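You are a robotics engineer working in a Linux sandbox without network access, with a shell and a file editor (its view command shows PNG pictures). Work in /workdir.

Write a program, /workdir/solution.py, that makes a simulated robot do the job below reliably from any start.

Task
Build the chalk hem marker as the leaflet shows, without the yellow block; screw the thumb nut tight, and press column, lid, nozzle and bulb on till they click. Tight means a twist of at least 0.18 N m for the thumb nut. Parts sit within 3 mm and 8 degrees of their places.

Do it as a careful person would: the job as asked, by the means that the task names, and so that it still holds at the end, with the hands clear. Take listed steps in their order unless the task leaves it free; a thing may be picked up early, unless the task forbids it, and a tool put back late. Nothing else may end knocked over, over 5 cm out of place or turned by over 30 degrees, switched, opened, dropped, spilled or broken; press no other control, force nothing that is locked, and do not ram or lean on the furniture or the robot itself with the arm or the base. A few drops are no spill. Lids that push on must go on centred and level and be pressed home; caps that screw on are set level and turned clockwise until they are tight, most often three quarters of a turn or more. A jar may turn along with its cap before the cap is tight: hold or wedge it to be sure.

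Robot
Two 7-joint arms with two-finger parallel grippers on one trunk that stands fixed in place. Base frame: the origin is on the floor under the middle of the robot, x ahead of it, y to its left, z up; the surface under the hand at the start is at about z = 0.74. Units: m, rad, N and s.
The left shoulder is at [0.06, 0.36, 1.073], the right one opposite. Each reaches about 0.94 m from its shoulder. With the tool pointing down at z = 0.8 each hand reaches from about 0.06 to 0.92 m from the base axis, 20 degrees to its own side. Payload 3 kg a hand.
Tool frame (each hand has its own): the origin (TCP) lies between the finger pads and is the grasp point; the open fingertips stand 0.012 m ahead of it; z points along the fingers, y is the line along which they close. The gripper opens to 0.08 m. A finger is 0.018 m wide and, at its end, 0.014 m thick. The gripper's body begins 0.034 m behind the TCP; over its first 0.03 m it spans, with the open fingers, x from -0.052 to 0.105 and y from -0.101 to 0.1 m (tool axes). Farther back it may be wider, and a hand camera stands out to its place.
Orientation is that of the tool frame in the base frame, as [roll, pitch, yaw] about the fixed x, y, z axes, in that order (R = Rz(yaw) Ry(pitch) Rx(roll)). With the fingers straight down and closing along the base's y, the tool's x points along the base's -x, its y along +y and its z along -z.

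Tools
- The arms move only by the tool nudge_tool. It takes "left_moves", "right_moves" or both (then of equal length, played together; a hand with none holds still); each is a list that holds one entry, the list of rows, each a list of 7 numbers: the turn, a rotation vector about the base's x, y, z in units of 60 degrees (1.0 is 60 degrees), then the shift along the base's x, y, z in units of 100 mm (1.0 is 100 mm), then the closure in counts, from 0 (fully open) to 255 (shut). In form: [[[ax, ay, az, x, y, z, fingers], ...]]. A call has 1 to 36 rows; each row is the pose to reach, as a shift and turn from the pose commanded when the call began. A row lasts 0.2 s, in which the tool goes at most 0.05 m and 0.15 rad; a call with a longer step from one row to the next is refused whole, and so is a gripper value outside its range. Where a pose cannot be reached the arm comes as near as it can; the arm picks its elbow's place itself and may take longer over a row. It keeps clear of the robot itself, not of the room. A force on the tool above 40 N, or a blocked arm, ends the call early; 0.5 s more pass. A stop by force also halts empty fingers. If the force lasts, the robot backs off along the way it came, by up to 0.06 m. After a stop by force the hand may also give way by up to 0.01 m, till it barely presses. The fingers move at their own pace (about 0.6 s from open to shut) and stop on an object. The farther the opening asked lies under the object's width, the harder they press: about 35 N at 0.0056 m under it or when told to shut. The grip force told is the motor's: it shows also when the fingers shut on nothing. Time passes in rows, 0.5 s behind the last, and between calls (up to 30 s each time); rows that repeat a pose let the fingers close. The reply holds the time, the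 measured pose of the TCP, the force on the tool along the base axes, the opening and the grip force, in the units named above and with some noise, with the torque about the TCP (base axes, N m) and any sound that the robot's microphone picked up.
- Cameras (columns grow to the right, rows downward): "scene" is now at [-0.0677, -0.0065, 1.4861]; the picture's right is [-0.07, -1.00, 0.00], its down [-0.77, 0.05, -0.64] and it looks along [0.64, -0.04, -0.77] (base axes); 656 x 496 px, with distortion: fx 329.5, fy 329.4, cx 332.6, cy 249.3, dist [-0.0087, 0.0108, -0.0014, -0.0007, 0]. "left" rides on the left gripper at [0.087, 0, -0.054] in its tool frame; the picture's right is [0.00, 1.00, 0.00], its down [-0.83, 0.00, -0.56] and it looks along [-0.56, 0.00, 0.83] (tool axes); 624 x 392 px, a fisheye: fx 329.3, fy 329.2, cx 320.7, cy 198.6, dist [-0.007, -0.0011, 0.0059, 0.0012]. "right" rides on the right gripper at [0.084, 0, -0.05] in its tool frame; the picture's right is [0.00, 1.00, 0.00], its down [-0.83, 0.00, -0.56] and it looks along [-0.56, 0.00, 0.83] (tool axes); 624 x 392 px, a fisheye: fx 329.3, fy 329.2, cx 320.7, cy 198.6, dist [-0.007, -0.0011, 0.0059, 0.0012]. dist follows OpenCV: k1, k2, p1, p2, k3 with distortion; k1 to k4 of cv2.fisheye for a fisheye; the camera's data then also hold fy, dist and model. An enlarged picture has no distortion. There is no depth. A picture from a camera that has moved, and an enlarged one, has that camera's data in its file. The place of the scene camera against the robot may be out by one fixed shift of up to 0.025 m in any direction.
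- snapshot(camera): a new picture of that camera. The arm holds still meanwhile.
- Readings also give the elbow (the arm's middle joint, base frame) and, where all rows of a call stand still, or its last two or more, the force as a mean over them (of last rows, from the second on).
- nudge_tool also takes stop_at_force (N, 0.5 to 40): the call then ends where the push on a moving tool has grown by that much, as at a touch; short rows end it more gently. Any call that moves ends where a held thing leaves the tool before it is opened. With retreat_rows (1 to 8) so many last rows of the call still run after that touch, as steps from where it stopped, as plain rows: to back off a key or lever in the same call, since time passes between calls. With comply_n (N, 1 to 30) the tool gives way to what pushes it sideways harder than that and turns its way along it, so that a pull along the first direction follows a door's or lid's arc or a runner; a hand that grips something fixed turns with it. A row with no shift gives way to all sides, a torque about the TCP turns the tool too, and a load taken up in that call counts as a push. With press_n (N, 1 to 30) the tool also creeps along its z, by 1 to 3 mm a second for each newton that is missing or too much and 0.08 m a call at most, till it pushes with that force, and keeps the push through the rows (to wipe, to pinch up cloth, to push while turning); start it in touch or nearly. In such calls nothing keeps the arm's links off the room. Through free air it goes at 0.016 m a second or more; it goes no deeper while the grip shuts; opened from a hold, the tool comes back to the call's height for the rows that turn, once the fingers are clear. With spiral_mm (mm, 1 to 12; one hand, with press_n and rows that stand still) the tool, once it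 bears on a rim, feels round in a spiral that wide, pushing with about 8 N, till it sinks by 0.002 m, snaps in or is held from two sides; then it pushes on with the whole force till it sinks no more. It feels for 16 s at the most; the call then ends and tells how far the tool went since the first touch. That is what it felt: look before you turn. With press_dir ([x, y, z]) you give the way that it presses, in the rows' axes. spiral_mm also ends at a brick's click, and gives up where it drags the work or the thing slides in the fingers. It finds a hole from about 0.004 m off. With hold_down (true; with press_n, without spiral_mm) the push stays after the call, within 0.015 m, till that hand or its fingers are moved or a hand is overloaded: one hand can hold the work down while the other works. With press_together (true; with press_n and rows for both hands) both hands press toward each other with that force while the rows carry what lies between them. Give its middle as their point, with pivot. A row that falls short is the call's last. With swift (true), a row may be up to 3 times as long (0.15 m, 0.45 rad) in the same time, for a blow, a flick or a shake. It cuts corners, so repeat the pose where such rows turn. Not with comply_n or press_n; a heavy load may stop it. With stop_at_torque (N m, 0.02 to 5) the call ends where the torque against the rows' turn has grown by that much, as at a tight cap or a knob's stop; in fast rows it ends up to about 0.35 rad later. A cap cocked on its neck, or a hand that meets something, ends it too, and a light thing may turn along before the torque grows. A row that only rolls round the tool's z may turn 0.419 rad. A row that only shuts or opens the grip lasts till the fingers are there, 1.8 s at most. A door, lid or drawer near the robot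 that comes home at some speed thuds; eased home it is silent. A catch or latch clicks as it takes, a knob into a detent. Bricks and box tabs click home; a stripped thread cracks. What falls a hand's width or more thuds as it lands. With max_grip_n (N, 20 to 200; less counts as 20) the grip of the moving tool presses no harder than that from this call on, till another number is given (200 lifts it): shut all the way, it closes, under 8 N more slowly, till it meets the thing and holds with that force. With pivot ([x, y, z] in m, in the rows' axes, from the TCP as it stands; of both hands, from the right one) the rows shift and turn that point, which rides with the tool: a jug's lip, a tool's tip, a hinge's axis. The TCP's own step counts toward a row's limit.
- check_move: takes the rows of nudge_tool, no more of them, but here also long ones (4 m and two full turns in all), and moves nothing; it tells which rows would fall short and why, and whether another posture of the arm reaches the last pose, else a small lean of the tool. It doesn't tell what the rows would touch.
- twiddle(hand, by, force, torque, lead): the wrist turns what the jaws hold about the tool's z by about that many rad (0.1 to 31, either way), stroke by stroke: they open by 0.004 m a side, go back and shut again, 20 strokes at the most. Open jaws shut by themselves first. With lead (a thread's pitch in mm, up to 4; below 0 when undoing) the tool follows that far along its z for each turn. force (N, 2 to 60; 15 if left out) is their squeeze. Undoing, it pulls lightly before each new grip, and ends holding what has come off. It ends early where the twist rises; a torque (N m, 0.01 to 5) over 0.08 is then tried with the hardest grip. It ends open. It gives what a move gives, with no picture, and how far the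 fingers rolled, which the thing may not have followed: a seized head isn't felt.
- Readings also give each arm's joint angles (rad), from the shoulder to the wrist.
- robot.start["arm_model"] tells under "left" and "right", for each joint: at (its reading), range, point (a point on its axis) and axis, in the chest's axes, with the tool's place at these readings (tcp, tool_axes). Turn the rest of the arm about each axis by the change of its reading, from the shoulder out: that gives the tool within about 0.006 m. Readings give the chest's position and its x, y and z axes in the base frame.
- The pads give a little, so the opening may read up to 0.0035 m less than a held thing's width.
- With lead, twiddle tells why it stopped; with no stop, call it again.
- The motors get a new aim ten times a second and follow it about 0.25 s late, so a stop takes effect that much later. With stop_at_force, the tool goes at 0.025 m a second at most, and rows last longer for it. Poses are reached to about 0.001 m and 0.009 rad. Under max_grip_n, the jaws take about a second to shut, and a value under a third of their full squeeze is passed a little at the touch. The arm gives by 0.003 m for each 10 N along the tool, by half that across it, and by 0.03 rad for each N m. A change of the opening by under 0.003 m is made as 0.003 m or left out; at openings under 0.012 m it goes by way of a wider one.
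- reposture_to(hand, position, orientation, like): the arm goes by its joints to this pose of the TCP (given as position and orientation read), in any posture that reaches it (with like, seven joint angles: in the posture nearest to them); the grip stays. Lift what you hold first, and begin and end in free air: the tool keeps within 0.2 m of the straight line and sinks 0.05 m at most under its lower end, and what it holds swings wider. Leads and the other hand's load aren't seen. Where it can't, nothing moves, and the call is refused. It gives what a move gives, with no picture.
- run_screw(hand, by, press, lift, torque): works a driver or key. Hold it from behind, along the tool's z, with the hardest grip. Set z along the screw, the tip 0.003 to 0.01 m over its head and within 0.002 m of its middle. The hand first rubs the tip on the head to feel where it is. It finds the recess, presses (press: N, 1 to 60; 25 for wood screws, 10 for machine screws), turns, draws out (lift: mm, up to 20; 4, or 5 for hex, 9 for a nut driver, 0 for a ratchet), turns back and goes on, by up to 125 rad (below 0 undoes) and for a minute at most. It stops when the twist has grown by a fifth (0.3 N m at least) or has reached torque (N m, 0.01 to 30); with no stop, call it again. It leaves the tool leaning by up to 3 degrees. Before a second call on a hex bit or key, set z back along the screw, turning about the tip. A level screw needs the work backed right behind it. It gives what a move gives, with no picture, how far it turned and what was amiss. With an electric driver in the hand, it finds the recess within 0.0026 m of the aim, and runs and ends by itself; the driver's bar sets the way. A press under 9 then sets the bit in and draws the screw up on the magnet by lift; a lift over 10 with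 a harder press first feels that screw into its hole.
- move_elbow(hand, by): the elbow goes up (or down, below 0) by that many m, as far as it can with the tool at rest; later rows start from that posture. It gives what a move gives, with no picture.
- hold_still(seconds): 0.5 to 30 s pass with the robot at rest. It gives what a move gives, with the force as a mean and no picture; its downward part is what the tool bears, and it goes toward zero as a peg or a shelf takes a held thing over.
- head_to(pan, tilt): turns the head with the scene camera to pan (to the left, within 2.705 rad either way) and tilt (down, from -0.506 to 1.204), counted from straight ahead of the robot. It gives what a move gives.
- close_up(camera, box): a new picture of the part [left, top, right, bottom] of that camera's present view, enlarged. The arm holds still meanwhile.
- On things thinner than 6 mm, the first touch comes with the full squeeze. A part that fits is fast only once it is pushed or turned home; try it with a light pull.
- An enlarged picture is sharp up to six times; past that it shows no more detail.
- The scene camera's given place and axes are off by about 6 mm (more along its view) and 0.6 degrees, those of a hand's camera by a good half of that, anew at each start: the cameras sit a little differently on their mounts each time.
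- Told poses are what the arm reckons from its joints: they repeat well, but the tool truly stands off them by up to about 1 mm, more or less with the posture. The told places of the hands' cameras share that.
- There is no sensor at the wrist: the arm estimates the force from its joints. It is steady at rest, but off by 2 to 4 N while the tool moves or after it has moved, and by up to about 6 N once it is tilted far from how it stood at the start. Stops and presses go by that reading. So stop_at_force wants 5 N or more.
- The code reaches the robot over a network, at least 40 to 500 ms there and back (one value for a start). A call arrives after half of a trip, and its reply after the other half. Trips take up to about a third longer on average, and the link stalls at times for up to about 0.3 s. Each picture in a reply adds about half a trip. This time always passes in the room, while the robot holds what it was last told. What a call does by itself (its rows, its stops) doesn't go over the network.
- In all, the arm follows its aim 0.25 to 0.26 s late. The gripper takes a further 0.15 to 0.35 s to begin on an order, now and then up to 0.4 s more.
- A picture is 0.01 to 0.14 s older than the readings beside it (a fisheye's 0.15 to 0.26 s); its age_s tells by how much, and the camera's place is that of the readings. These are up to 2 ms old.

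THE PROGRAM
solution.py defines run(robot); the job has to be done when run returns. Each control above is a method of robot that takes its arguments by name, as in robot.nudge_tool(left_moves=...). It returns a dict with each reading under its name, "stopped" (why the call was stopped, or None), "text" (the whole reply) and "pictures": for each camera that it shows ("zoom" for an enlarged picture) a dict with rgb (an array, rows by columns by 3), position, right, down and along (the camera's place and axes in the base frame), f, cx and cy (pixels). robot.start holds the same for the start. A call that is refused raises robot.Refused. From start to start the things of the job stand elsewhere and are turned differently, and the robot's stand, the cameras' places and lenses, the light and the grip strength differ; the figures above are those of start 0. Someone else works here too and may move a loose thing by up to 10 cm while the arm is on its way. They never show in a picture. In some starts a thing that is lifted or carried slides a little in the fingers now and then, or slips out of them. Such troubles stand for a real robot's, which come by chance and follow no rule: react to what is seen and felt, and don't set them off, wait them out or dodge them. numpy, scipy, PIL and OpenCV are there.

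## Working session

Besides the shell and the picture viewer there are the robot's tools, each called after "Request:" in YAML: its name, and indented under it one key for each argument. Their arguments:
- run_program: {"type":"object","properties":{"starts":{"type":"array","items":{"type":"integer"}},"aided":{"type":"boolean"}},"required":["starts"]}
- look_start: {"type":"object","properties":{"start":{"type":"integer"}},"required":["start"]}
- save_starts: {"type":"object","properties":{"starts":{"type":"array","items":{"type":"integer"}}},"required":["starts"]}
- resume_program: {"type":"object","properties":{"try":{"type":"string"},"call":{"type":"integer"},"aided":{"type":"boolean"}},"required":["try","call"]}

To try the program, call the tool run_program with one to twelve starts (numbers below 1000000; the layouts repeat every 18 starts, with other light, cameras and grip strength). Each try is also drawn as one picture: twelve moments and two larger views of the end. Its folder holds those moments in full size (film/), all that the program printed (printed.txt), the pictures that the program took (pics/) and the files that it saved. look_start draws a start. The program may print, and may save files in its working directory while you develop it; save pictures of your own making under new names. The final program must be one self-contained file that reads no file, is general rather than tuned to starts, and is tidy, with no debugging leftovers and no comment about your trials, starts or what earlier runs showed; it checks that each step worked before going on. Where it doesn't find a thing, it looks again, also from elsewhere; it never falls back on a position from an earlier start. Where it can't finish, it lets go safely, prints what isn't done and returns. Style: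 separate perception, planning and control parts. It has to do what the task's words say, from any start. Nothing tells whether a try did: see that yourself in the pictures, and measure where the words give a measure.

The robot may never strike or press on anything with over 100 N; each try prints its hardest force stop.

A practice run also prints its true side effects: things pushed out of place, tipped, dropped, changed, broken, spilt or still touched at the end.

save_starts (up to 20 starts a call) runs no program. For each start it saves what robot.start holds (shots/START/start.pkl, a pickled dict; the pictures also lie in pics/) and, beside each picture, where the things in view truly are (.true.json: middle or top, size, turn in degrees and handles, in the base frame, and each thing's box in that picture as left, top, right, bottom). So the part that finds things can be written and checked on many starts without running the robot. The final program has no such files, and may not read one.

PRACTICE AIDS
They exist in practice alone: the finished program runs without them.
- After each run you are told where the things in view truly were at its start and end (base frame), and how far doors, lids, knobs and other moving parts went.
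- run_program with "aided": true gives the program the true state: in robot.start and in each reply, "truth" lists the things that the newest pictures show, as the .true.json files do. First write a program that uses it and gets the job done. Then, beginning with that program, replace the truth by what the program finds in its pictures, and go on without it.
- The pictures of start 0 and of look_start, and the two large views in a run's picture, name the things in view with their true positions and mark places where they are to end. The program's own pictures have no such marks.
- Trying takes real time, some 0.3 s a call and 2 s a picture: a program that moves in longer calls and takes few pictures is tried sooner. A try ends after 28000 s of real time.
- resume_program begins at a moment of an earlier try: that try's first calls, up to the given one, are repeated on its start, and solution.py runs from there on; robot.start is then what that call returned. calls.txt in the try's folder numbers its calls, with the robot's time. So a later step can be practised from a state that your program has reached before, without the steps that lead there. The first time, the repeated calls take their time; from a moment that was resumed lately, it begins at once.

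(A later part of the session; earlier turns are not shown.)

```bash
cd /workdir && cat src/50_arm.py src/55_route.py src/70_control.py
```

```text
# =============================================================================
# Planning: reach and clearance
# =============================================================================

class ArmModel:
    """Forward and inverse kinematics of one arm, for many poses at once."""

    REST = np.array([0.15, 0.1, 0.0, 2.0, 0.0, 1.1, 0.0])
    LOW = np.array([-1.9, -1.5, -1.4, 0.62, -1.9, 0.12])       # the postures that plans keep to
    HIGH = np.array([1.9, 1.55, 1.4, 2.95, 1.9, 2.9])

    def __init__(self, told, chest):
        self.zero = np.array(told["at"])
        self.roll_range = np.array(told["range"][6])
        self.points = np.array(told["point"]) + chest
        self.axes = unit(np.array(told["axis"]))
        self.tool = frame(np.array(told["tcp"]) + chest, np.array(told["tool_axes"]).T)
        self.roll_sign = np.sign(self.axes[6] @ self.tool[:3, 2])
        self.shoulder = self.points[0]

    def forward(self, joints):
        """Tool poses, and the points and axes of the joints, for rows of joint angles."""
        count = len(joints)
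        rotation, shift = np.tile(np.eye(3), (count, 1, 1)), np.zeros((count, 3))
        points, axes = np.zeros((2, count, 7, 3))
        for k, (point, axis) in enumerate(zip(self.points, self.axes)):
            points[:, k], axes[:, k] = rotation @ point + shift, rotation @ axis
            angle = (joints[:, k] - self.zero[k])[:, None, None]
            cross = np.cross(np.eye(3), axis)
            rotation = rotation @ (np.eye(3) + np.sin(angle) * cross + (1 - np.cos(angle)) * cross @ cross)
            shift = points[:, k] - rotation @ point
        poses = np.tile(np.eye(4), (count, 1, 1))
        poses[:, :3, :3], poses[:, :3, 3] = rotation, shift
        return poses @ self.tool, points, axes

    def solve(self, poses, seed=None, rounds=30):
        """Joint angles for tool poses, and how comfortably each is reached (below 0: not at all)."""
        poses = np.asarray(poses).reshape(-1, 4, 4)
        joints = np.tile(self.REST if seed is None else seed, (len(poses), 1))
        for k in range(rounds):
            reached, points, axes = self.forward(joints)
            error = np.c_[poses[:, :3, 3] - reached[:, :3, 3], 0.3 * np.cross(reached[:, :3, 2], poses[:, :3, 2])]
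            jacobian = np.concatenate([np.cross(axes, reached[:, None, :3, 3] - points), 0.3 * axes], 2)[:, :6]
            jacobian[..., 3:] -= reached[:, None, :3, 2] * np.sum(jacobian[..., 3:] * reached[:, None, :3, 2], 2,
                                                                  keepdims=True)
            ease = (self.REST - joints)[:, :6] * [0.1, 0, 0.25, 0, 0.1, 0.05] * (k < rounds - 6)
            rest = error - np.einsum("njk,nj->nk", jacobian, ease)
            gram = jacobian.transpose(0, 2, 1) @ jacobian + 3e-4 * np.eye(6)
            step = ease + (jacobian @ np.linalg.solve(gram, rest[..., None]))[..., 0]
            step *= np.minimum(1, 0.4 / np.maximum(np.abs(step).max(1, keepdims=True), 1e-9))
            joints[:, :6] = np.clip(joints[:, :6] + step, self.LOW - 0.1, self.HIGH + 0.1)
        reached = self.forward(joints)[0]
        local = reached[:, :3, :3].transpose(0, 2, 1) @ poses[:, :3, :3]
        roll = joints[:, 6] + self.roll_sign * np.arctan2(local[:, 1, 0], local[:, 0, 0])
        middle = self.roll_range.mean()
        joints[:, 6] = (roll - middle + np.pi) % (2 * np.pi) + middle - np.pi
        margins = np.c_[joints[:, :6] - self.LOW, self.HIGH - joints[:, :6],
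                        np.ptp(self.roll_range) / 2 - 0.25 - np.abs(joints[:, 6] - middle)]
        missed = (np.linalg.norm(reached[:, :3, 3] - poses[:, :3, 3], axis=1) > 1 * MM) | (local[:, 2, 2] < 0.9999)
        return joints, np.where(missed, -1.0, margins.min(1))

    def limb_balls(self, joints):
        """Centres of the balls (LIMB_RADIUS) that hold the forearm and the wrist."""
        points = self.forward(joints.reshape(-1, 7))[1]
        shares = np.array([0, 0.2, 0.4, 0.6])[:, None]
        forearm = points[:, None, 5] + shares * (points[:, None, 3] - points[:, None, 5])
        return forearm.reshape(*joints.shape[:-1], 4, 3)


LIMB_RADIUS = 0.085


CAMERA_TURN = turn(-34 * DEG * Y)
HAND_BODY = np.array([[(-20, -102, -60), (20, 102, -34)],         # palm
                      [(-30, -102, -112), (30, 102, -60)],
                      [(-52, -18, -78), (-20, 18, -39)],          # box beside the palm
                      [(20, -8, -104), (56, 8, -78)],             # camera stalk
                      [(56, -8, -90), (86, 8, -62)],
                      [(-46, -90, -150), (46, 90, -100)],         # flange and wrist
                      [(-55, -55, -290), (55, 55, -150)]]) * MM
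CAMERA_BOX = np.array([[(-13, -15, -28), (13, 15, 0)]]) * MM      # along the camera's axes, from its lens
CAMERA_PLACE = frame((0.085, 0, -0.052), CAMERA_TURN)


def finger_boxes(gap):
    """The fingers as boxes in the tool frame (lowest and highest corners); the first two are the tips."""
    half = gap / 2 / MM
    finger = np.array([[(-9, half, -7), (9, half + 14.5, 12)],
                       [(-10, half + 7, -16), (10, half + 22, -7)],
                       [(-10.5, half + 12, -34), (10.5, half + 26.5, -16)]])
    mirrored = finger.copy()
    mirrored[:, :, 1] = -finger[:, ::-1, 1]
    return np.stack([finger, mirrored], 1).reshape(-1, 2, 3) * MM


def box_distances(boxes, points):
    """For each box, its distance to the nearest of the points (0 if one is inside)."""
    if not len(points):
        return np.full(len(boxes), 1.0)
    boxes, points = boxes.astype(np.float32), points.astype(np.float32)
    outside = np.maximum(np.maximum(boxes[:, None, 0] - points, points - boxes[:, None, 1]), 0)
    return np.sqrt(np.einsum("bpk,bpk->bp", outside, outside).min(1))


def box_corners(boxes):
    picks = np.array(list(itertools.product((0, 1), repeat=3)))
    return boxes[:, picks, np.arange(3)]


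class Obstacles:
    """The surfaces that a hand must keep clear of."""

    def __init__(self, world, without=(), extra=()):
        self.world = world
        bodies = world.bodies(without) + list(extra)
        clouds = [carry(pose, shape.points) for shape, pose in bodies] + [carry(world.board, BOARD_RIM)]
        self.points = np.concatenate(clouds)
        self.tree = cKDTree(self.points)

    def _distances(self, boxes, pose, points):
        corners = carry(pose, box_corners(boxes))
        above = (corners[..., 2] - self.world.floor(corners)).min(1)
        local = carry(inverse(pose), points)
        near = np.all((local > boxes[:, 0].min(0) - 0.04) & (local < boxes[:, 1].max(0) + 0.04), 1)
        return np.minimum(np.minimum(above, 0.04), box_distances(boxes, local[near]))

    def room(self, tool, gap, cargo=None):
        """Clearances, up to 4 cm: of the fingers, of the rest of the hand, and of a (shape, hold) cargo."""
        points = self.points[np.linalg.norm(self.points - carry(tool, (0, 0, -0.06)), axis=1) < 0.3]
        fingers = self._distances(finger_boxes(gap), tool, points).min()
        body = min(self._distances(HAND_BODY, tool, points).min(),
                   self._distances(CAMERA_BOX, tool @ CAMERA_PLACE, points).min())
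        if cargo is None:
            return fingers, body, 0.04
        shape, hold = cargo
        box = np.array([[shape.corners.min(0), shape.corners.max(0)]])
        return fingers, body, self._distances(box, tool @ hold, points).min()

    def limb_room(self, model, joints):
        """Clearance of the forearm, for each row of joint angles."""
        balls = model.limb_balls(joints)
        nearest = self.tree.query(balls, distance_upper_bound=0.2)[0]
        return np.minimum(nearest, balls[..., 2] - self.world.floor(balls)).min(-1) - LIMB_RADIUS


# =============================================================================
# Planning: routes and viewpoints
# =============================================================================

DOWN = np.diag([-1.0, 1.0, -1.0])     # the tool pointing down, its camera toward the robot
ROW_SHIFT, ROW_TURN = 0.045, 0.14     # the longest steps of a row


def between(start, goal, shares, roll=None):
    """Poses on the straight way from start to goal; roll is the turn about the tool's z on the way."""
    lean = turn_vector(swing(start[:3, 2], goal[:3, 2]))
    if roll is None:
        roll = short_roll(start, goal)
    return [frame(start[:3, 3] + s * (goal[:3, 3] - start[:3, 3]), turn(s * lean) @ start[:3, :3] @ turn(s * roll * Z))
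            for s in shares]


def short_roll(start, goal):
    rest = (swing(start[:3, 2], goal[:3, 2]) @ start[:3, :3]).T @ goal[:3, :3]
    return np.arctan2(rest[1, 0], rest[0, 0])


def straight(start, goal, step=ROW_SHIFT, roll=None):
    """Rows from start to goal; long ways begin and end at half speed."""
    roll = short_roll(start, goal) if roll is None else roll
    angle = np.hypot(angle_between(start[:3, 2], goal[:3, 2]), roll)
    rows = int(np.ceil(max(np.linalg.norm(goal[:3, 3] - start[:3, 3]) / step, angle / ROW_TURN, 1e-6)))
    shares = np.arange(1, rows + 1) / rows
    if rows > 1 and step > 0.02:
        shares = np.r_[shares - 0.5 / rows, 1.0]
    return between(start, goal, shares, roll)


def plan_route(model, joints, start, goal, obstacles, gap, cargo=None):
    """Rows that take the tool up, across and down to the goal clear of everything, or None."""
    end_joints = model.solve(goal)[0][0]
    wanted = model.roll_sign * (end_joints[6] - joints[6])
    inward = np.r_[model.shoulder[:2] + (0.42, 0), 0]
    ends = min(min(obstacles.room(pose, gap, cargo)) for pose in (start, goal))
    for rise, detour in itertools.product((0, 0.03, 0.06, 0.1, 0.14, 0.2, 0.26), (0, 0.4)):
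        height = max(start[2, 3], goal[2, 3]) + rise
        first, last = (shifted(pose, (height - pose[2, 3]) * Z) for pose in (start, goal))
        roll = short_roll(start, goal)
        drift = np.arctan2(*(goal[:2, 3] - model.shoulder[:2])[::-1]) \
            - np.arctan2(*(start[:2, 3] - model.shoulder[:2])[::-1])
        roll += 2 * np.pi * np.round((wanted - drift - roll) / (2 * np.pi))
        across = straight(first, last, roll=roll)
        bow = detour * (inward - (first[:3, 3] + last[:3, 3]) / 2) * (1, 1, 0)
        if detour:
            count = len(across) + int(np.pi * np.linalg.norm(bow) / ROW_SHIFT) + 1
            shares = np.arange(1, count + 1) / count
            across = [shifted(pose, np.sin(np.pi * s) * bow) for s, pose in zip(shares, between(first, last, shares, roll))]
        travel = np.linalg.norm((goal - start)[:2, 3]) + 0.1 * angle_between(start[:3, 0], goal[:3, 0])
        margin = min(0.025, max(0.8 * ends, 0.3 * travel))
        if any(min(obstacles.room(pose, gap, cargo)) < margin for pose in [first] + across):
            continue
        up = straight(start, first) if height > start[2, 3] + MM else []
        down = straight(last, goal, 0.03) if height > goal[2, 3] + MM else []
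        if any(min(obstacles.room(pose, gap, cargo)) < min(0.7 * ends, 4 * MM) for pose in up + down):
            continue
        solved, comfort = model.solve(across)
        if np.all((comfort > -0.3)) and obstacles.limb_room(model, solved).min() > 0:
            return up + across + down
    return None


def plan_view(model, mount, tool, target, distance, obstacles, bodies, gap, avoid=(), slant=34 * DEG, margin=0.025):
    """A tool pose from which the hand's camera sees the target, or None.

    The view is about slant off the vertical, and comes from another side than the directions to avoid.
    """
    poses, costs = [], []
    for yaw, pitch, stretch in itertools.product(np.arange(0, 360, 20) * DEG, np.array([-25, -12, 0, 12, 25]) * DEG,
                                                 (1.0, 1.3, 1.7)):
        rotation = turn(yaw * Z) @ turn(pitch * Y) @ DOWN
        along = rotation @ mount[:3, 2]
        pose = frame(target - distance * stretch * along - rotation @ mount[:3, 3], rotation)
        crowding = sum(ramp(angle_between(along, other), 50 * DEG, 0) for other in avoid)
        way = np.linalg.norm(pose[:3, 3] - tool[:3, 3]) + 0.1 * abs(short_roll(tool, pose))
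        poses.append(pose)
        costs.append(way + 0.5 * abs(angle_between(along, -Z) - slant) + 0.6 * (stretch - 1) + 1.5 * crowding)
    joints, comfort = model.solve(poses)
    for k in np.argsort(np.array(costs) + 0.3 * ramp(comfort, 0.25, 0)):
        if comfort[k] < 0 or min(obstacles.room(poses[k], gap)) < margin or obstacles.limb_room(model, joints[k]) < 0:
            continue
        if not hidden(carry(poses[k], mount[:3, 3]), target[None], bodies)[0]:
            return poses[k]
    return None


# =============================================================================
# Control
# =============================================================================

OPEN = 0.08
CALL_ROWS, CALL_TURN = 36, 2.6


class Trouble(Exception):
    """A step did not go as planned; the message says how."""


def camera_pose(picture):
    axes = np.array([picture["right"], picture["down"], picture["along"]], float).T
    return frame(picture["position"], Rotation.from_matrix(axes).as_matrix())


class Link:
    """The robot, with its latest readings."""

    def __init__(self, robot):
        self.robot, self.readings = robot, robot.start

    def call(self, name, **arguments):
        try:
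            reply = getattr(self.robot, name)(**arguments)
        except self.robot.Refused as refusal:
            raise Trouble(f"{name} was refused: {refusal}") from refusal
        if "left_position" in reply:
            self.readings = reply
        return reply


class Camera:
    """Takes enlarged pictures; told is its nominal mount, and mount the calibrated one."""

    def __init__(self, link, name, told):
        self.link, self.name = link, name
        self.lens = link.robot.start["pictures"][name]
        self.told = self.mount = told
        self.grey = np.full(3, 128.0)

    def pixels(self, local):
        """Where points in the camera's frame fall in its whole picture, near enough to aim by."""
        off_axis = np.linalg.norm(local[:, :2], axis=1, keepdims=True)
        angle = np.arctan2(off_axis, local[:, 2:])
        radius = angle if self.lens.get("model") == "fisheye" else np.tan(np.minimum(angle, 1.4))
        return self.lens["f"] * radius * local[:, :2] / np.maximum(off_axis, 1e-9) + (self.lens["cx"], self.lens["cy"])

    def picture(self, carrier, points, border=8):
        """A View that shows the points; carrier is the pose of what the camera rides on."""
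        size = np.array(self.lens["rgb"].shape[1::-1])
        pixels = np.clip(self.pixels(carry(inverse(carrier @ self.mount), points)), 0, size)
        half = np.maximum(np.ptp(pixels, axis=0) / 2 + border, size.max() / 13)
        middle = np.clip((pixels.min(0) + pixels.max(0)) / 2, 20, size - 20)
        box = np.r_[np.maximum(middle - half, 0), np.minimum(middle + half, size)]
        picture = self.link.call("close_up", camera=self.name, box=[int(round(v)) for v in box])["pictures"]["zoom"]
        return View(picture, camera_pose(picture) @ inverse(self.told), self.mount, self.grey)


class Arm:
    """One arm with its hand and the hand's camera."""

    def __init__(self, link, hand):
        self.link, self.hand = link, hand
        start = link.robot.start
        self.model = ArmModel(start["arm_model"][hand], np.array(start["chest position"]))
        self.camera = Camera(link, hand, inverse(self.tool) @ camera_pose(start["pictures"][hand]))
        self.aim = self.tool        # the pose last commanded
        self.opening = self.gap     # the opening last commanded

    def reading(self, name):
        return self.link.readings[f"{self.hand}_{name}"]

    @property
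    def tool(self):
        return frame(self.reading("position"), Rotation.from_euler("xyz", self.reading("orientation")).as_matrix())

    @property
    def gap(self):
        return self.reading("finger_gap")

    @property
    def joints(self):
        return np.array(self.reading("joint angles"))

    def rows(self, poses):
        closure = int(round(255 * (1 - np.clip(self.opening / OPEN, 0, 1))))
        return [[*(turn_vector(pose[:3, :3] @ self.aim[:3, :3].T) / (60 * DEG)).round(5).tolist(),
                 *((pose[:3, 3] - self.aim[:3, 3]) / 0.1).round(5).tolist(), closure] for pose in poses]

    def follow(self, poses, settle=0, **options):
        """Runs through the poses, then rests for settle rows; gives the last reply."""
        poses = list(poses) + [poses[-1]] * settle
        while poses:
            turns = [np.linalg.norm(turn_vector(pose[:3, :3] @ self.aim[:3, :3].T)) for pose in poses[:CALL_ROWS]]
            count = next((k for k, angle in enumerate(turns) if angle > CALL_TURN), len(turns))
            batch, poses = poses[:count], poses[count:]
            reply = self.link.call("nudge_tool", **{f"{self.hand}_moves": [self.rows(batch)]}, **options)
            self.aim = batch[-1]
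            if reply["stopped"] or "press_n" in options or self.strayed():
                self.aim = self.tool
                break
        return reply

    def strayed(self):
        tool = self.tool
        return (np.linalg.norm(tool[:3, 3] - self.aim[:3, 3]) > 0.012
                or np.linalg.norm(turn_vector(tool[:3, :3] @ self.aim[:3, :3].T)) > 0.07)

    def set_fingers(self, opening, **options):
        self.opening = opening
        return self.follow([self.aim], settle=1, **options)

    def picture(self, points, border=8):
        view = self.camera.picture(self.tool, points, border)
        view.hand_bodies = hand_bodies(view.tool, self.gap)
        return view
```

```bash
cd /workdir && cat src/60_grasp.py; cat dev/tools.py dev/logs.py dev/tail.py dev/x_gather.py dev/sv.py
```

```text
# =============================================================================
# Planning: grips and transfers
# =============================================================================

PAD_MIDDLE, PAD_HALF = 3 * MM, 8.8 * MM     # the pad's middle lies this far ahead of the TCP
BACK_OFF = 0.055                            # a part is looked at from this far behind its grasp
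HOVER = 0.016                               # and held this far over its guide while that is looked at
RELEASE = 7 * MM                            # the fingers open by this much to let go
CROSSING = 0.24                             # how far a hand goes over to the other hand's side


@dataclass
class Grip:
    tool: np.ndarray        # the tool's pose in the part's frame
    width: float
    cost: float


@dataclass
class Transfer:
    """One pick and one put: the tool's pose at the part, and the part's pose where it is let go."""
    hand: str
    grip: Grip
    pick: np.ndarray
    opening: float
    goal: np.ndarray
    final: bool


@functools.lru_cache(None)
def grips_of(name):
    """The ways to hold a part: pinches, leans about the closing axis, and places of the pads."""
    step, shape, grips = STEP_OF[name], SHAPES[name], []
    sides = (0, 180) if step.symmetry == 1 else (0,)
    leans = (0,) if step.fixing == "screws" else ()
    leans = (0, 12, 22, 33, 45, 56, 68, 80, 90, 112, 135, 158, 180)
    leans = sorted({sign * lean for lean in leans for sign in (1, -1)} - {-180})
    for pinch, side, lean in itertools.product(step.pinches, sides, leans):
        rotation = turn((side + 90 * (pinch.across == "x")) * DEG * Z) @ turn(lean * DEG * Y) @ DOWN
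        line = np.arange(pinch.low + 0.25, pinch.high, 0.5)[:, None] * MM * Z
        heights = np.arange(pinch.high + 4, max(pinch.low - 4, pinch.high - 26), -2)
        for height, back in itertools.product(heights, (0, 3, 6) if lean else (0,)):
            tool = frame(height * MM * Z - (PAD_MIDDLE + back * MM) * rotation[:, 2], rotation)
            on_pad = np.abs(carry(inverse(tool), line) - PAD_MIDDLE * Z).max(1) < PAD_HALF - 0.5 * MM
            contact = 0.5 * on_pad.sum()
            points = carry(inverse(tool), shape.points)
            if (contact < 4.5 or box_distances(finger_boxes((pinch.width + 3) * MM), points).min() == 0
                    or box_distances(HAND_BODY, points).min() < 4 * MM):
                continue
            cost = 1.2 * ramp(contact, 12, 4) ** 2 + 0.006 * abs(lean) + 0.04 * back + 0.01 * (pinch.high - height)
            grips.append(Grip(tool, pinch.width * MM, cost))
    return grips


def posture_costs(model, tools, world, widths):
    """A first, cheap rating of many tool poses for one arm; infinite where they are out of the question."""
    slant = np.arccos(np.clip(-tools[:, 2, 2], -1, 1))
    side = np.sign(model.shoulder[1])
    costs = np.where((slant < 62 * DEG) & (side * tools[:, 1, 3] > -CROSSING), 0.8 * slant ** 2, np.inf)
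    index = np.flatnonzero(np.isfinite(costs))
    if not len(index):
        return costs
    tips = np.repeat(box_corners(finger_boxes(0)[:2]).reshape(1, -1, 3), len(index), 0)
    tips[:, :, 1] += np.repeat([1, -1], 8) * widths[index, None] / 2
    body = np.r_[box_corners(HAND_BODY).reshape(-1, 3), carry(CAMERA_PLACE, box_corners(CAMERA_BOX)[0])]
    for corners, margin in ((tips, 1.2 * MM), (body[None], 5 * MM)):
        corners = corners @ tools[index, :3, :3].transpose(0, 2, 1) + tools[index, None, :3, 3]
        costs[index[(corners[..., 2] - world.floor(corners)).min(1) < margin]] = np.inf
    index = np.flatnonzero(np.isfinite(costs))
    keys = np.c_[tools[index, :3, 3] / 0.02, tools[index, :3, 2] * 30, tools[index, :3, 0] * 30].round()
    _, first, group = np.unique(keys, axis=0, return_index=True, return_inverse=True)
    if len(first):
        comfort = model.solve(tools[index[first]])[1][group.ravel()]
        costs[index] += np.where(comfort < 0, np.inf, 1.0 * ramp(comfort, 0.35, 0) ** 2)
    return costs + 1.0 * ramp(side * tools[:, 1, 3], -0.05, -CROSSING) - 0.08 * tools[:, 0, 0].clip(-1, 0) * -1


class End:
    """One end of a transfer: for each arm and grip, the best of the alike poses of the part there."""

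    def __init__(self, models, world, name, parts, check):
        """parts[g] holds the part's poses to choose from for grip g; check rates a tool pose in full."""
        self.models, self.check, self.grips = models, check, grips_of(name)
        self.parts = parts
        self.tools = parts @ np.array([grip.tool for grip in self.grips])[:, None]
        widths = np.repeat([grip.width for grip in self.grips], parts.shape[1])
        self.bounds = {hand: posture_costs(model, self.tools.reshape(-1, 4, 4), world, widths).reshape(parts.shape[:2])
                       for hand, model in models.items()}

    def best(self, hand, g, limit):
        """(cost, tool, part, opening) of the best choice that costs less than the limit, or None."""
        found = None
        for k in np.argsort(self.bounds[hand][g]):
            bound = self.bounds[hand][g, k]
            if not bound < limit:
                break
            cost, opening = self.check(self.models[hand], self.tools[g, k], self.grips[g])
            if bound + cost < limit:
                limit, found = bound + cost, (bound + cost, self.tools[g, k], self.parts[g, k], opening)
        return found


def way_cost(model, obstacles, tools, opening, finger_margin=1.2 * MM):
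    """The cost of how near the hand comes to things at these poses; infinite if too near or out of reach."""
    fingers = body = 0.04
    for tool in tools:
        fingers, body = np.minimum((fingers, body), obstacles.room(tool, opening)[:2])
        if fingers < finger_margin or body < 1.5 * MM:
            return np.inf
    joints, comfort = model.solve([tools[0], tools[-1]])
    if comfort.min() < 0 or obstacles.limb_room(model, joints).min() < 0:
        return np.inf
    return 0.5 * ramp(fingers, 4 * MM, 1 * MM) + 0.7 * ramp(body, 20 * MM, 2 * MM) ** 2


def backed(tool, distance):
    return shifted(tool, -distance * tool[:3, 2])


def pick_end(models, world, name, pose):
    obstacles = Obstacles(world, [name])

    def check(model, tool, grip):
        for penalty, spare in ((0, 16 * MM), (0.25, 10 * MM), (0.8, 6 * MM)):
            cost = way_cost(model, obstacles, [backed(tool, d) for d in (0, 0.015, 0.035, BACK_OFF)], grip.width + spare)
            if np.isfinite(cost):
                return cost + penalty, grip.width + spare
        return np.inf, None

    parts = pose @ spins(STEP_OF[name].symmetry)
    return End(models, world, name, np.repeat(parts[None], len(grips_of(name)), 0), check)


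def seat_end(models, world, name):
    step, obstacles = STEP_OF[name], Obstacles(world, [name])
    seat = seat_of(step, world)
    up, mouth = seat[:3, 2], carry(seat, step.entry * MM * Z)
    screens = world.bodies([name, step.on])

    def check(model, tool, grip):
        if step.fixing == "screws" and angle_between(tool[:3, 2], -up) > 2 * DEG:
            return np.inf, None
        lifts = np.linspace(0, (step.entry - step.drop) * MM + HOVER, 4)
        spare = 20 * MM if step.fixing == "screws" else RELEASE
        cost = way_cost(model, obstacles, [shifted(tool, lift * up) for lift in lifts], grip.width + spare, 0.8 * MM)
        if np.isfinite(cost):
            eye = carry(shifted(tool, lifts[-1] * up), CAMERA_PLACE[:3, 3])
            cost += 1.0 * hidden(eye, mouth[None], screens)[0]
        return cost, grip.width + spare

    parts = shifted(seat, step.drop * MM * up) @ spins(step.symmetry)
    return End(models, world, name, np.repeat(parts[None], len(grips_of(name)), 0), check)


def table_end(models, world, name, spot, attitude, leeway):
    """Setting a part down at a spot with its axis at attitude from the vertical, or up to leeway off that."""
    shape, obstacles = SHAPES[name], Obstacles(world, [name])
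    yaws = turn(np.arange(0, 360, 30)[:, None] * DEG * Z)
    parts, extra, known = [], [], {}
    for grip in grips_of(name):
        axis = grip.tool[:3, 1].round(3)
        if tuple(axis) not in known:
            leans = [attitude + off for off in sorted({0, leeway, -leeway}, key=abs)]
            leans += [-lean for lean in leans] if attitude else []
            poses = [frame(rotation=turn(lean * axis)) for lean in leans]
            poses = [world.rested(shape, shifted(pose, spot - carry(pose, shape.middle))) for pose in poses]
            known[tuple(axis)] = ([turned(pose, yaw, spot) for pose in poses for yaw in yaws],
                                  np.repeat([0.8 * (abs(abs(lean) - attitude) > 1e-6) for lean in leans], len(yaws)))
        parts.append(known[tuple(axis)][0])
        extra.append(known[tuple(axis)][1])

    def check(model, tool, grip):
        opening = min(grip.width + 2 * RELEASE, OPEN)
        return way_cost(model, obstacles, [tool, backed(tool, 0.025), backed(tool, BACK_OFF)], opening), opening

    end = End(models, world, name, np.array(parts), check)
    end.bounds = {hand: bounds + np.array(extra) for hand, bounds in end.bounds.items()}
    return end


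def join(pick, put, final, favoured=None, limit=8.0):
    """The cheapest transfer between two ends, and its cost."""
    options = [(grip.cost + 0.15 * (hand != favoured) + pick.bounds[hand][g].min() + put.bounds[hand][g].min(), hand, g)
               for hand in pick.bounds for g, grip in enumerate(pick.grips)]
    best = None
    for bound, hand, g in sorted(options):
        if not bound < limit - 0.1:
            break
        own = pick.grips[g].cost + 0.15 * (hand != favoured)
        there = put.best(hand, g, limit - own - pick.bounds[hand][g].min())
        here = there and pick.best(hand, g, limit - own - there[0])
        if here:
            limit = own + here[0] + there[0]
            best = Transfer(hand, pick.grips[g], here[1], here[3], there[2], final)
    return best, limit


def free_spots(world, name, count=4):
    """Places on the board with room for a hand all round, the best first."""
    grid = np.array([(x, y, 0) for x in np.arange(-0.12, 0.121, 0.02) for y in np.arange(-0.34, 0.341, 0.02)])
    spots = carry(world.board, grid)
    points = np.concatenate([carry(pose, shape.points[::5]) for shape, pose in world.bodies([name])])
    height = points[:, 2] - world.board[2, 3]
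    room = np.minimum(cKDTree(points[:, :2]).query(spots[:, :2])[0] - SHAPES[name].radius,
                      cKDTree(points[height > 0.045, :2]).query(spots[:, :2])[0] - 0.08 if height.max() > 0.045 else 1)
    worth = np.minimum(room, 0.07) - 0.1 * np.abs(spots[:, 0] - 0.5) - 0.1 * np.maximum(np.abs(spots[:, 1]) - 0.17, 0)
    worth -= 0.03 * np.linalg.norm(spots - world.middle(name), axis=1)
    chosen = []
    for k in np.argsort(-worth):
        if room[k] > 0.012 and all(np.linalg.norm(spots[k] - other) > 0.09 for other in chosen):
            chosen.append(spots[k])
    return chosen[:count]


def plan_transfer(models, world, name, favoured=None):
    """The next transfer that brings a part to its seat, or nearer to that by way of the board."""
    step, pose = STEP_OF[name], world.poses[name]
    pick, seat = pick_end(models, world, name, pose), seat_end(models, world, name)
    best, least = join(pick, seat, True, favoured)
    if least < 4.0:
        return best
    spots = free_spots(world, name)
    for spot in spots if name != "bulb" else []:
        transfer, cost = join(pick, table_end(models, world, name, spot, 0, step.righting * DEG), False, favoured)
        if transfer:
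            upright = world.rested(SHAPES[name], frame(transfer.goal[:3, 3], level(transfer.goal[:3, :3])))
            cost += join(pick_end(models, world, name, upright), seat, True, transfer.hand)[1]
            if cost < least or not best:
                best, least = transfer, cost
    if best:
        return best
    attitude = 78 * DEG if name == "bulb" else 90 * DEG
    for spot in spots:
        transfer, cost = join(pick, table_end(models, world, name, spot, attitude, 15 * DEG), False, favoured)
        if transfer:
            cost += join(pick_end(models, world, name, transfer.goal), seat, True, transfer.hand)[1]
            if cost < least or not best:
                best, least = transfer, cost
    return best


def level(rotation):
    """The nearest rotation whose z is upright."""
    return swing(rotation[:, 2], Z) @ rotation


import sys,glob,pickle,json,time
sys.path.insert(0,'/workdir/dev')
def load(upto=99):
    src=''.join(open(f).read() for f in sorted(glob.glob('/workdir/src/*.py')) if int(f.split('/')[-1][:2])<=upto)
    open('/workdir/dev/_sol.py','w').write(src)
    import importlib,_sol
    return importlib.reload(_sol)
import numpy as np, cv2
def campose(p):
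    R=np.array([p['right'],p['down'],p['along']],float).T
    u,_,v=np.linalg.svd(R); T=np.eye(4); T[:3,:3]=u@v; T[:3,3]=p['position']; return T
def overlay(S,view,bodies,scale=1,crop=True,raw=None,count=500):
    im=np.clip(view.image if raw is None else raw,0,255).astype(np.uint8)
    im=cv2.resize(im,None,fx=scale,fy=scale,interpolation=cv2.INTER_CUBIC); P=[]
    for i,(sh,T) in enumerate(bodies):
        l=S.outline(sh,T,view,[b for j,b in enumerate(bodies) if j!=i],count=count)
        for p,r in zip(l.pixels,l.rim):
            q=(p+0.5)*scale-0.5; P.append(q)
            cv2.circle(im,(int(q[0]*16),int(q[1]*16)),10,(0,255,0) if r else (255,0,255),-1,cv2.LINE_AA,4)
    if crop and P:
        P=np.array(P); c=(P.min(0)+P.max(0))/2; h=(P.max(0)-P.min(0)).max()/2+15
        x0,y0=np.maximum(c-h,0).astype(int); im=im[y0:int(c[1]+h),x0:int(c[0]+h)]
    return im
def sheet(ims,out,cols=3,w=500,labels=None):
    rows=(len(ims)+cols-1)//cols; M=np.zeros((rows*w,cols*w,3),np.uint8)
    for k,i in enumerate(ims):
        s=w/max(i.shape[:2]); i=cv2.resize(np.ascontiguousarray(i),None,fx=s,fy=s,interpolation=cv2.INTER_AREA if s<1 else cv2.INTER_CUBIC)[:w,:w]
        i=np.ascontiguousarray(i[::-1,::-1])
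        if labels: cv2.putText(i,str(labels[k]),(3,14),0,0.45,(255,255,0),1,cv2.LINE_AA)
        M[(k//cols)*w:(k//cols)*w+i.shape[0],(k%cols)*w:(k%cols)*w+i.shape[1]]=i
    cv2.imwrite(out,M[...,::-1])
from tools import *
from scipy.spatial.transform import Rotation as _R
def read(run):
    """-> start, log, zooms (list of dict(cam,pic,last,call))"""
    run=run if run.startswith('/') else '/workdir/runs/'+run
    s,log=pickle.load(open(run+'/log.pkl','rb'))
    files=sorted(glob.glob(run+'/pics/*_zoom.png')); Z=[]; last=s
    for i,(n,k,r) in enumerate(log):
        if isinstance(r,str): continue
        if 'left_position' in r: last=r
        if n=='close_up':
            p=r['pictures']['zoom']
            if len(Z)<len(files): p['rgb']=cv2.imread(files[len(Z)])[...,::-1].copy()
            Z.append(dict(cam=k['camera'],pic=p,last=last,call=i,box=k['box']))
    return s,log,Z
def toolpose(r,h):
    T=np.eye(4); T[:3,3]=r[h+'_position']; T[:3,:3]=_R.from_euler('xyz',r[h+'_orientation']).as_matrix(); return T
def truth_of(n):
    t={}
    for f in sorted(glob.glob('/workdir/shots/%d/pics/*.true.json'%(n%18))):
        d=json.load(open(f)); d=d if isinstance(d,list) else d.get('things',d)
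        for o in d: t[o['name']]=o
    return t


# ---- development only ----
import pickle as _pickle, time as _time, traceback as _tb
class _Recorder:
    def __init__(s, robot):
        s._r=robot; s.start=robot.start; s.Refused=robot.Refused; s.log=[]; s.t0=_time.time()
    def __getattr__(s,name):
        f=getattr(s._r,name)
        def g(**k):
            try: r=f(**k)
            except s.Refused as e:
                s.log.append((name,k,str(e))); raise
            q=dict(r); q['pictures']={c:{a:b for a,b in p.items() if a!='rgb'} for c,p in r.get('pictures',{}).items()}
            s.log.append((name,k,q)); return r
        return g
_run=run
def run(robot):
    rec=_Recorder(robot)
    globals()['REC']=rec
    try: _run(rec)
    finally:
        _pickle.dump((robot.start,rec.log),open('log.pkl','wb'))
        print('real %.0f s, cpu %.0f s'%(_time.time()-rec.t0,_time.process_time()))
NAMES={'hem marker base':'base','blue gauge block':'blue block','red gauge block':'red block','yellow gauge block':'yellow block','marker carriage':'carriage','top sleeve':'sleeve','chalk jar':'jar','chalk sieve':'sieve','feed pipe':'pipe','scale column':'column','thumb nut':'nut','jar lid':'lid','fan nozzle':'nozzle','puffer bulb':'bulb'}
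def truth_world(truth):
    t={o['name']:o for o in truth}
    b=t['hem marker work board']
    w=World(frame([*b['centre'][:2],BOARD_TOP],turn((b['yaw']+90)*DEG*Z)))
    for n,o in t.items():
        if n in NAMES:
            R=turn(o['yaw']*DEG*Z); sh=SHAPES[NAMES[n]]
            w.poses[NAMES[n]]=frame(o['centre']-R@sh.middle,R)
    o=t.get('hem marker leaflet')
    if o:
        R=turn((o['yaw']+90)*DEG*Z); w.poses['leaflet']=frame(np.r_[o['centre'][:2],0.74]-R@[0.096,0,0],R)
    return w
def go(arm,w,goal,cargo=None,without=()):
    rows=plan_route(arm.model,arm.joints,arm.aim,goal,Obstacles(w,without),arm.gap,cargo)
    if rows is None: print("NO ROUTE",arm.joints,arm.aim.round(3).tolist(),goal.round(3).tolist()); return
    r=arm.follow(rows,settle=5)
    e=arm.tool[:3,3]-goal[:3,3]
    if r['stopped'] or np.linalg.norm(e)>0.001: print('go',arm.hand,len(rows),r['stopped'],np.round(e*1e3,1),arm.joints)
def run(robot):
    link=Link(robot); arms={h:Arm(link,h) for h in HANDS}
    w=truth_world(robot.start['truth'])
    park={h:frame((0.36,s*0.48,1.08),DOWN) for h,s in zip(HANDS,(1,-1))}
    for h in HANDS: go(arms[h],w,park[h])
    scene=Camera(link,'scene',camera_pose(robot.start['pictures']['scene']))
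    scene.picture(np.eye(4),carry(w.board,[[x,y,z] for x,z in ((-.25,0),(.5,.28)) for y in (-.5,.5)]))
    for x in (-.12,.12):
        for y in (.33,0,-.33):
            scene.picture(np.eye(4),carry(w.board,[[x+a,y+b,0] for a in (-.15,.15) for b in (-.17,.17)]),2)
    for h in HANDS:
        a=arms[h]; avoid=[]
        for k,(d,sl) in enumerate(((.3,34),(.2,20),(.2,50))):
            p=plan_view(a.model,a.camera.mount,a.tool,w.middle('base'),d,Obstacles(w),w.bodies(['base']),OPEN,avoid,sl*DEG)
            go(a,w,p); avoid.append(p[:3,:3]@a.camera.mount[:3,2])
            if k==1: a.picture(carry(a.tool,[[x,y,z] for x in (-.012,.012) for y in (-.056,.056) for z in (-.01,.014)]))
            a.picture(carry(w.poses['base'],SHAPES['base'].corners),14)
        go(a,w,park[h])
from logs import *
S=load(49)
from _sol import *
RUNS={int(r.split('start')[1]):r for r in sorted(glob.glob('/workdir/runs/00[678]_start*'))}
def scene_views(n):
    s,log,Zs=read(RUNS[n])
    return [View(z['pic'],campose(z['pic']),np.eye(4)) for z in Zs if z['cam']=='scene']
```

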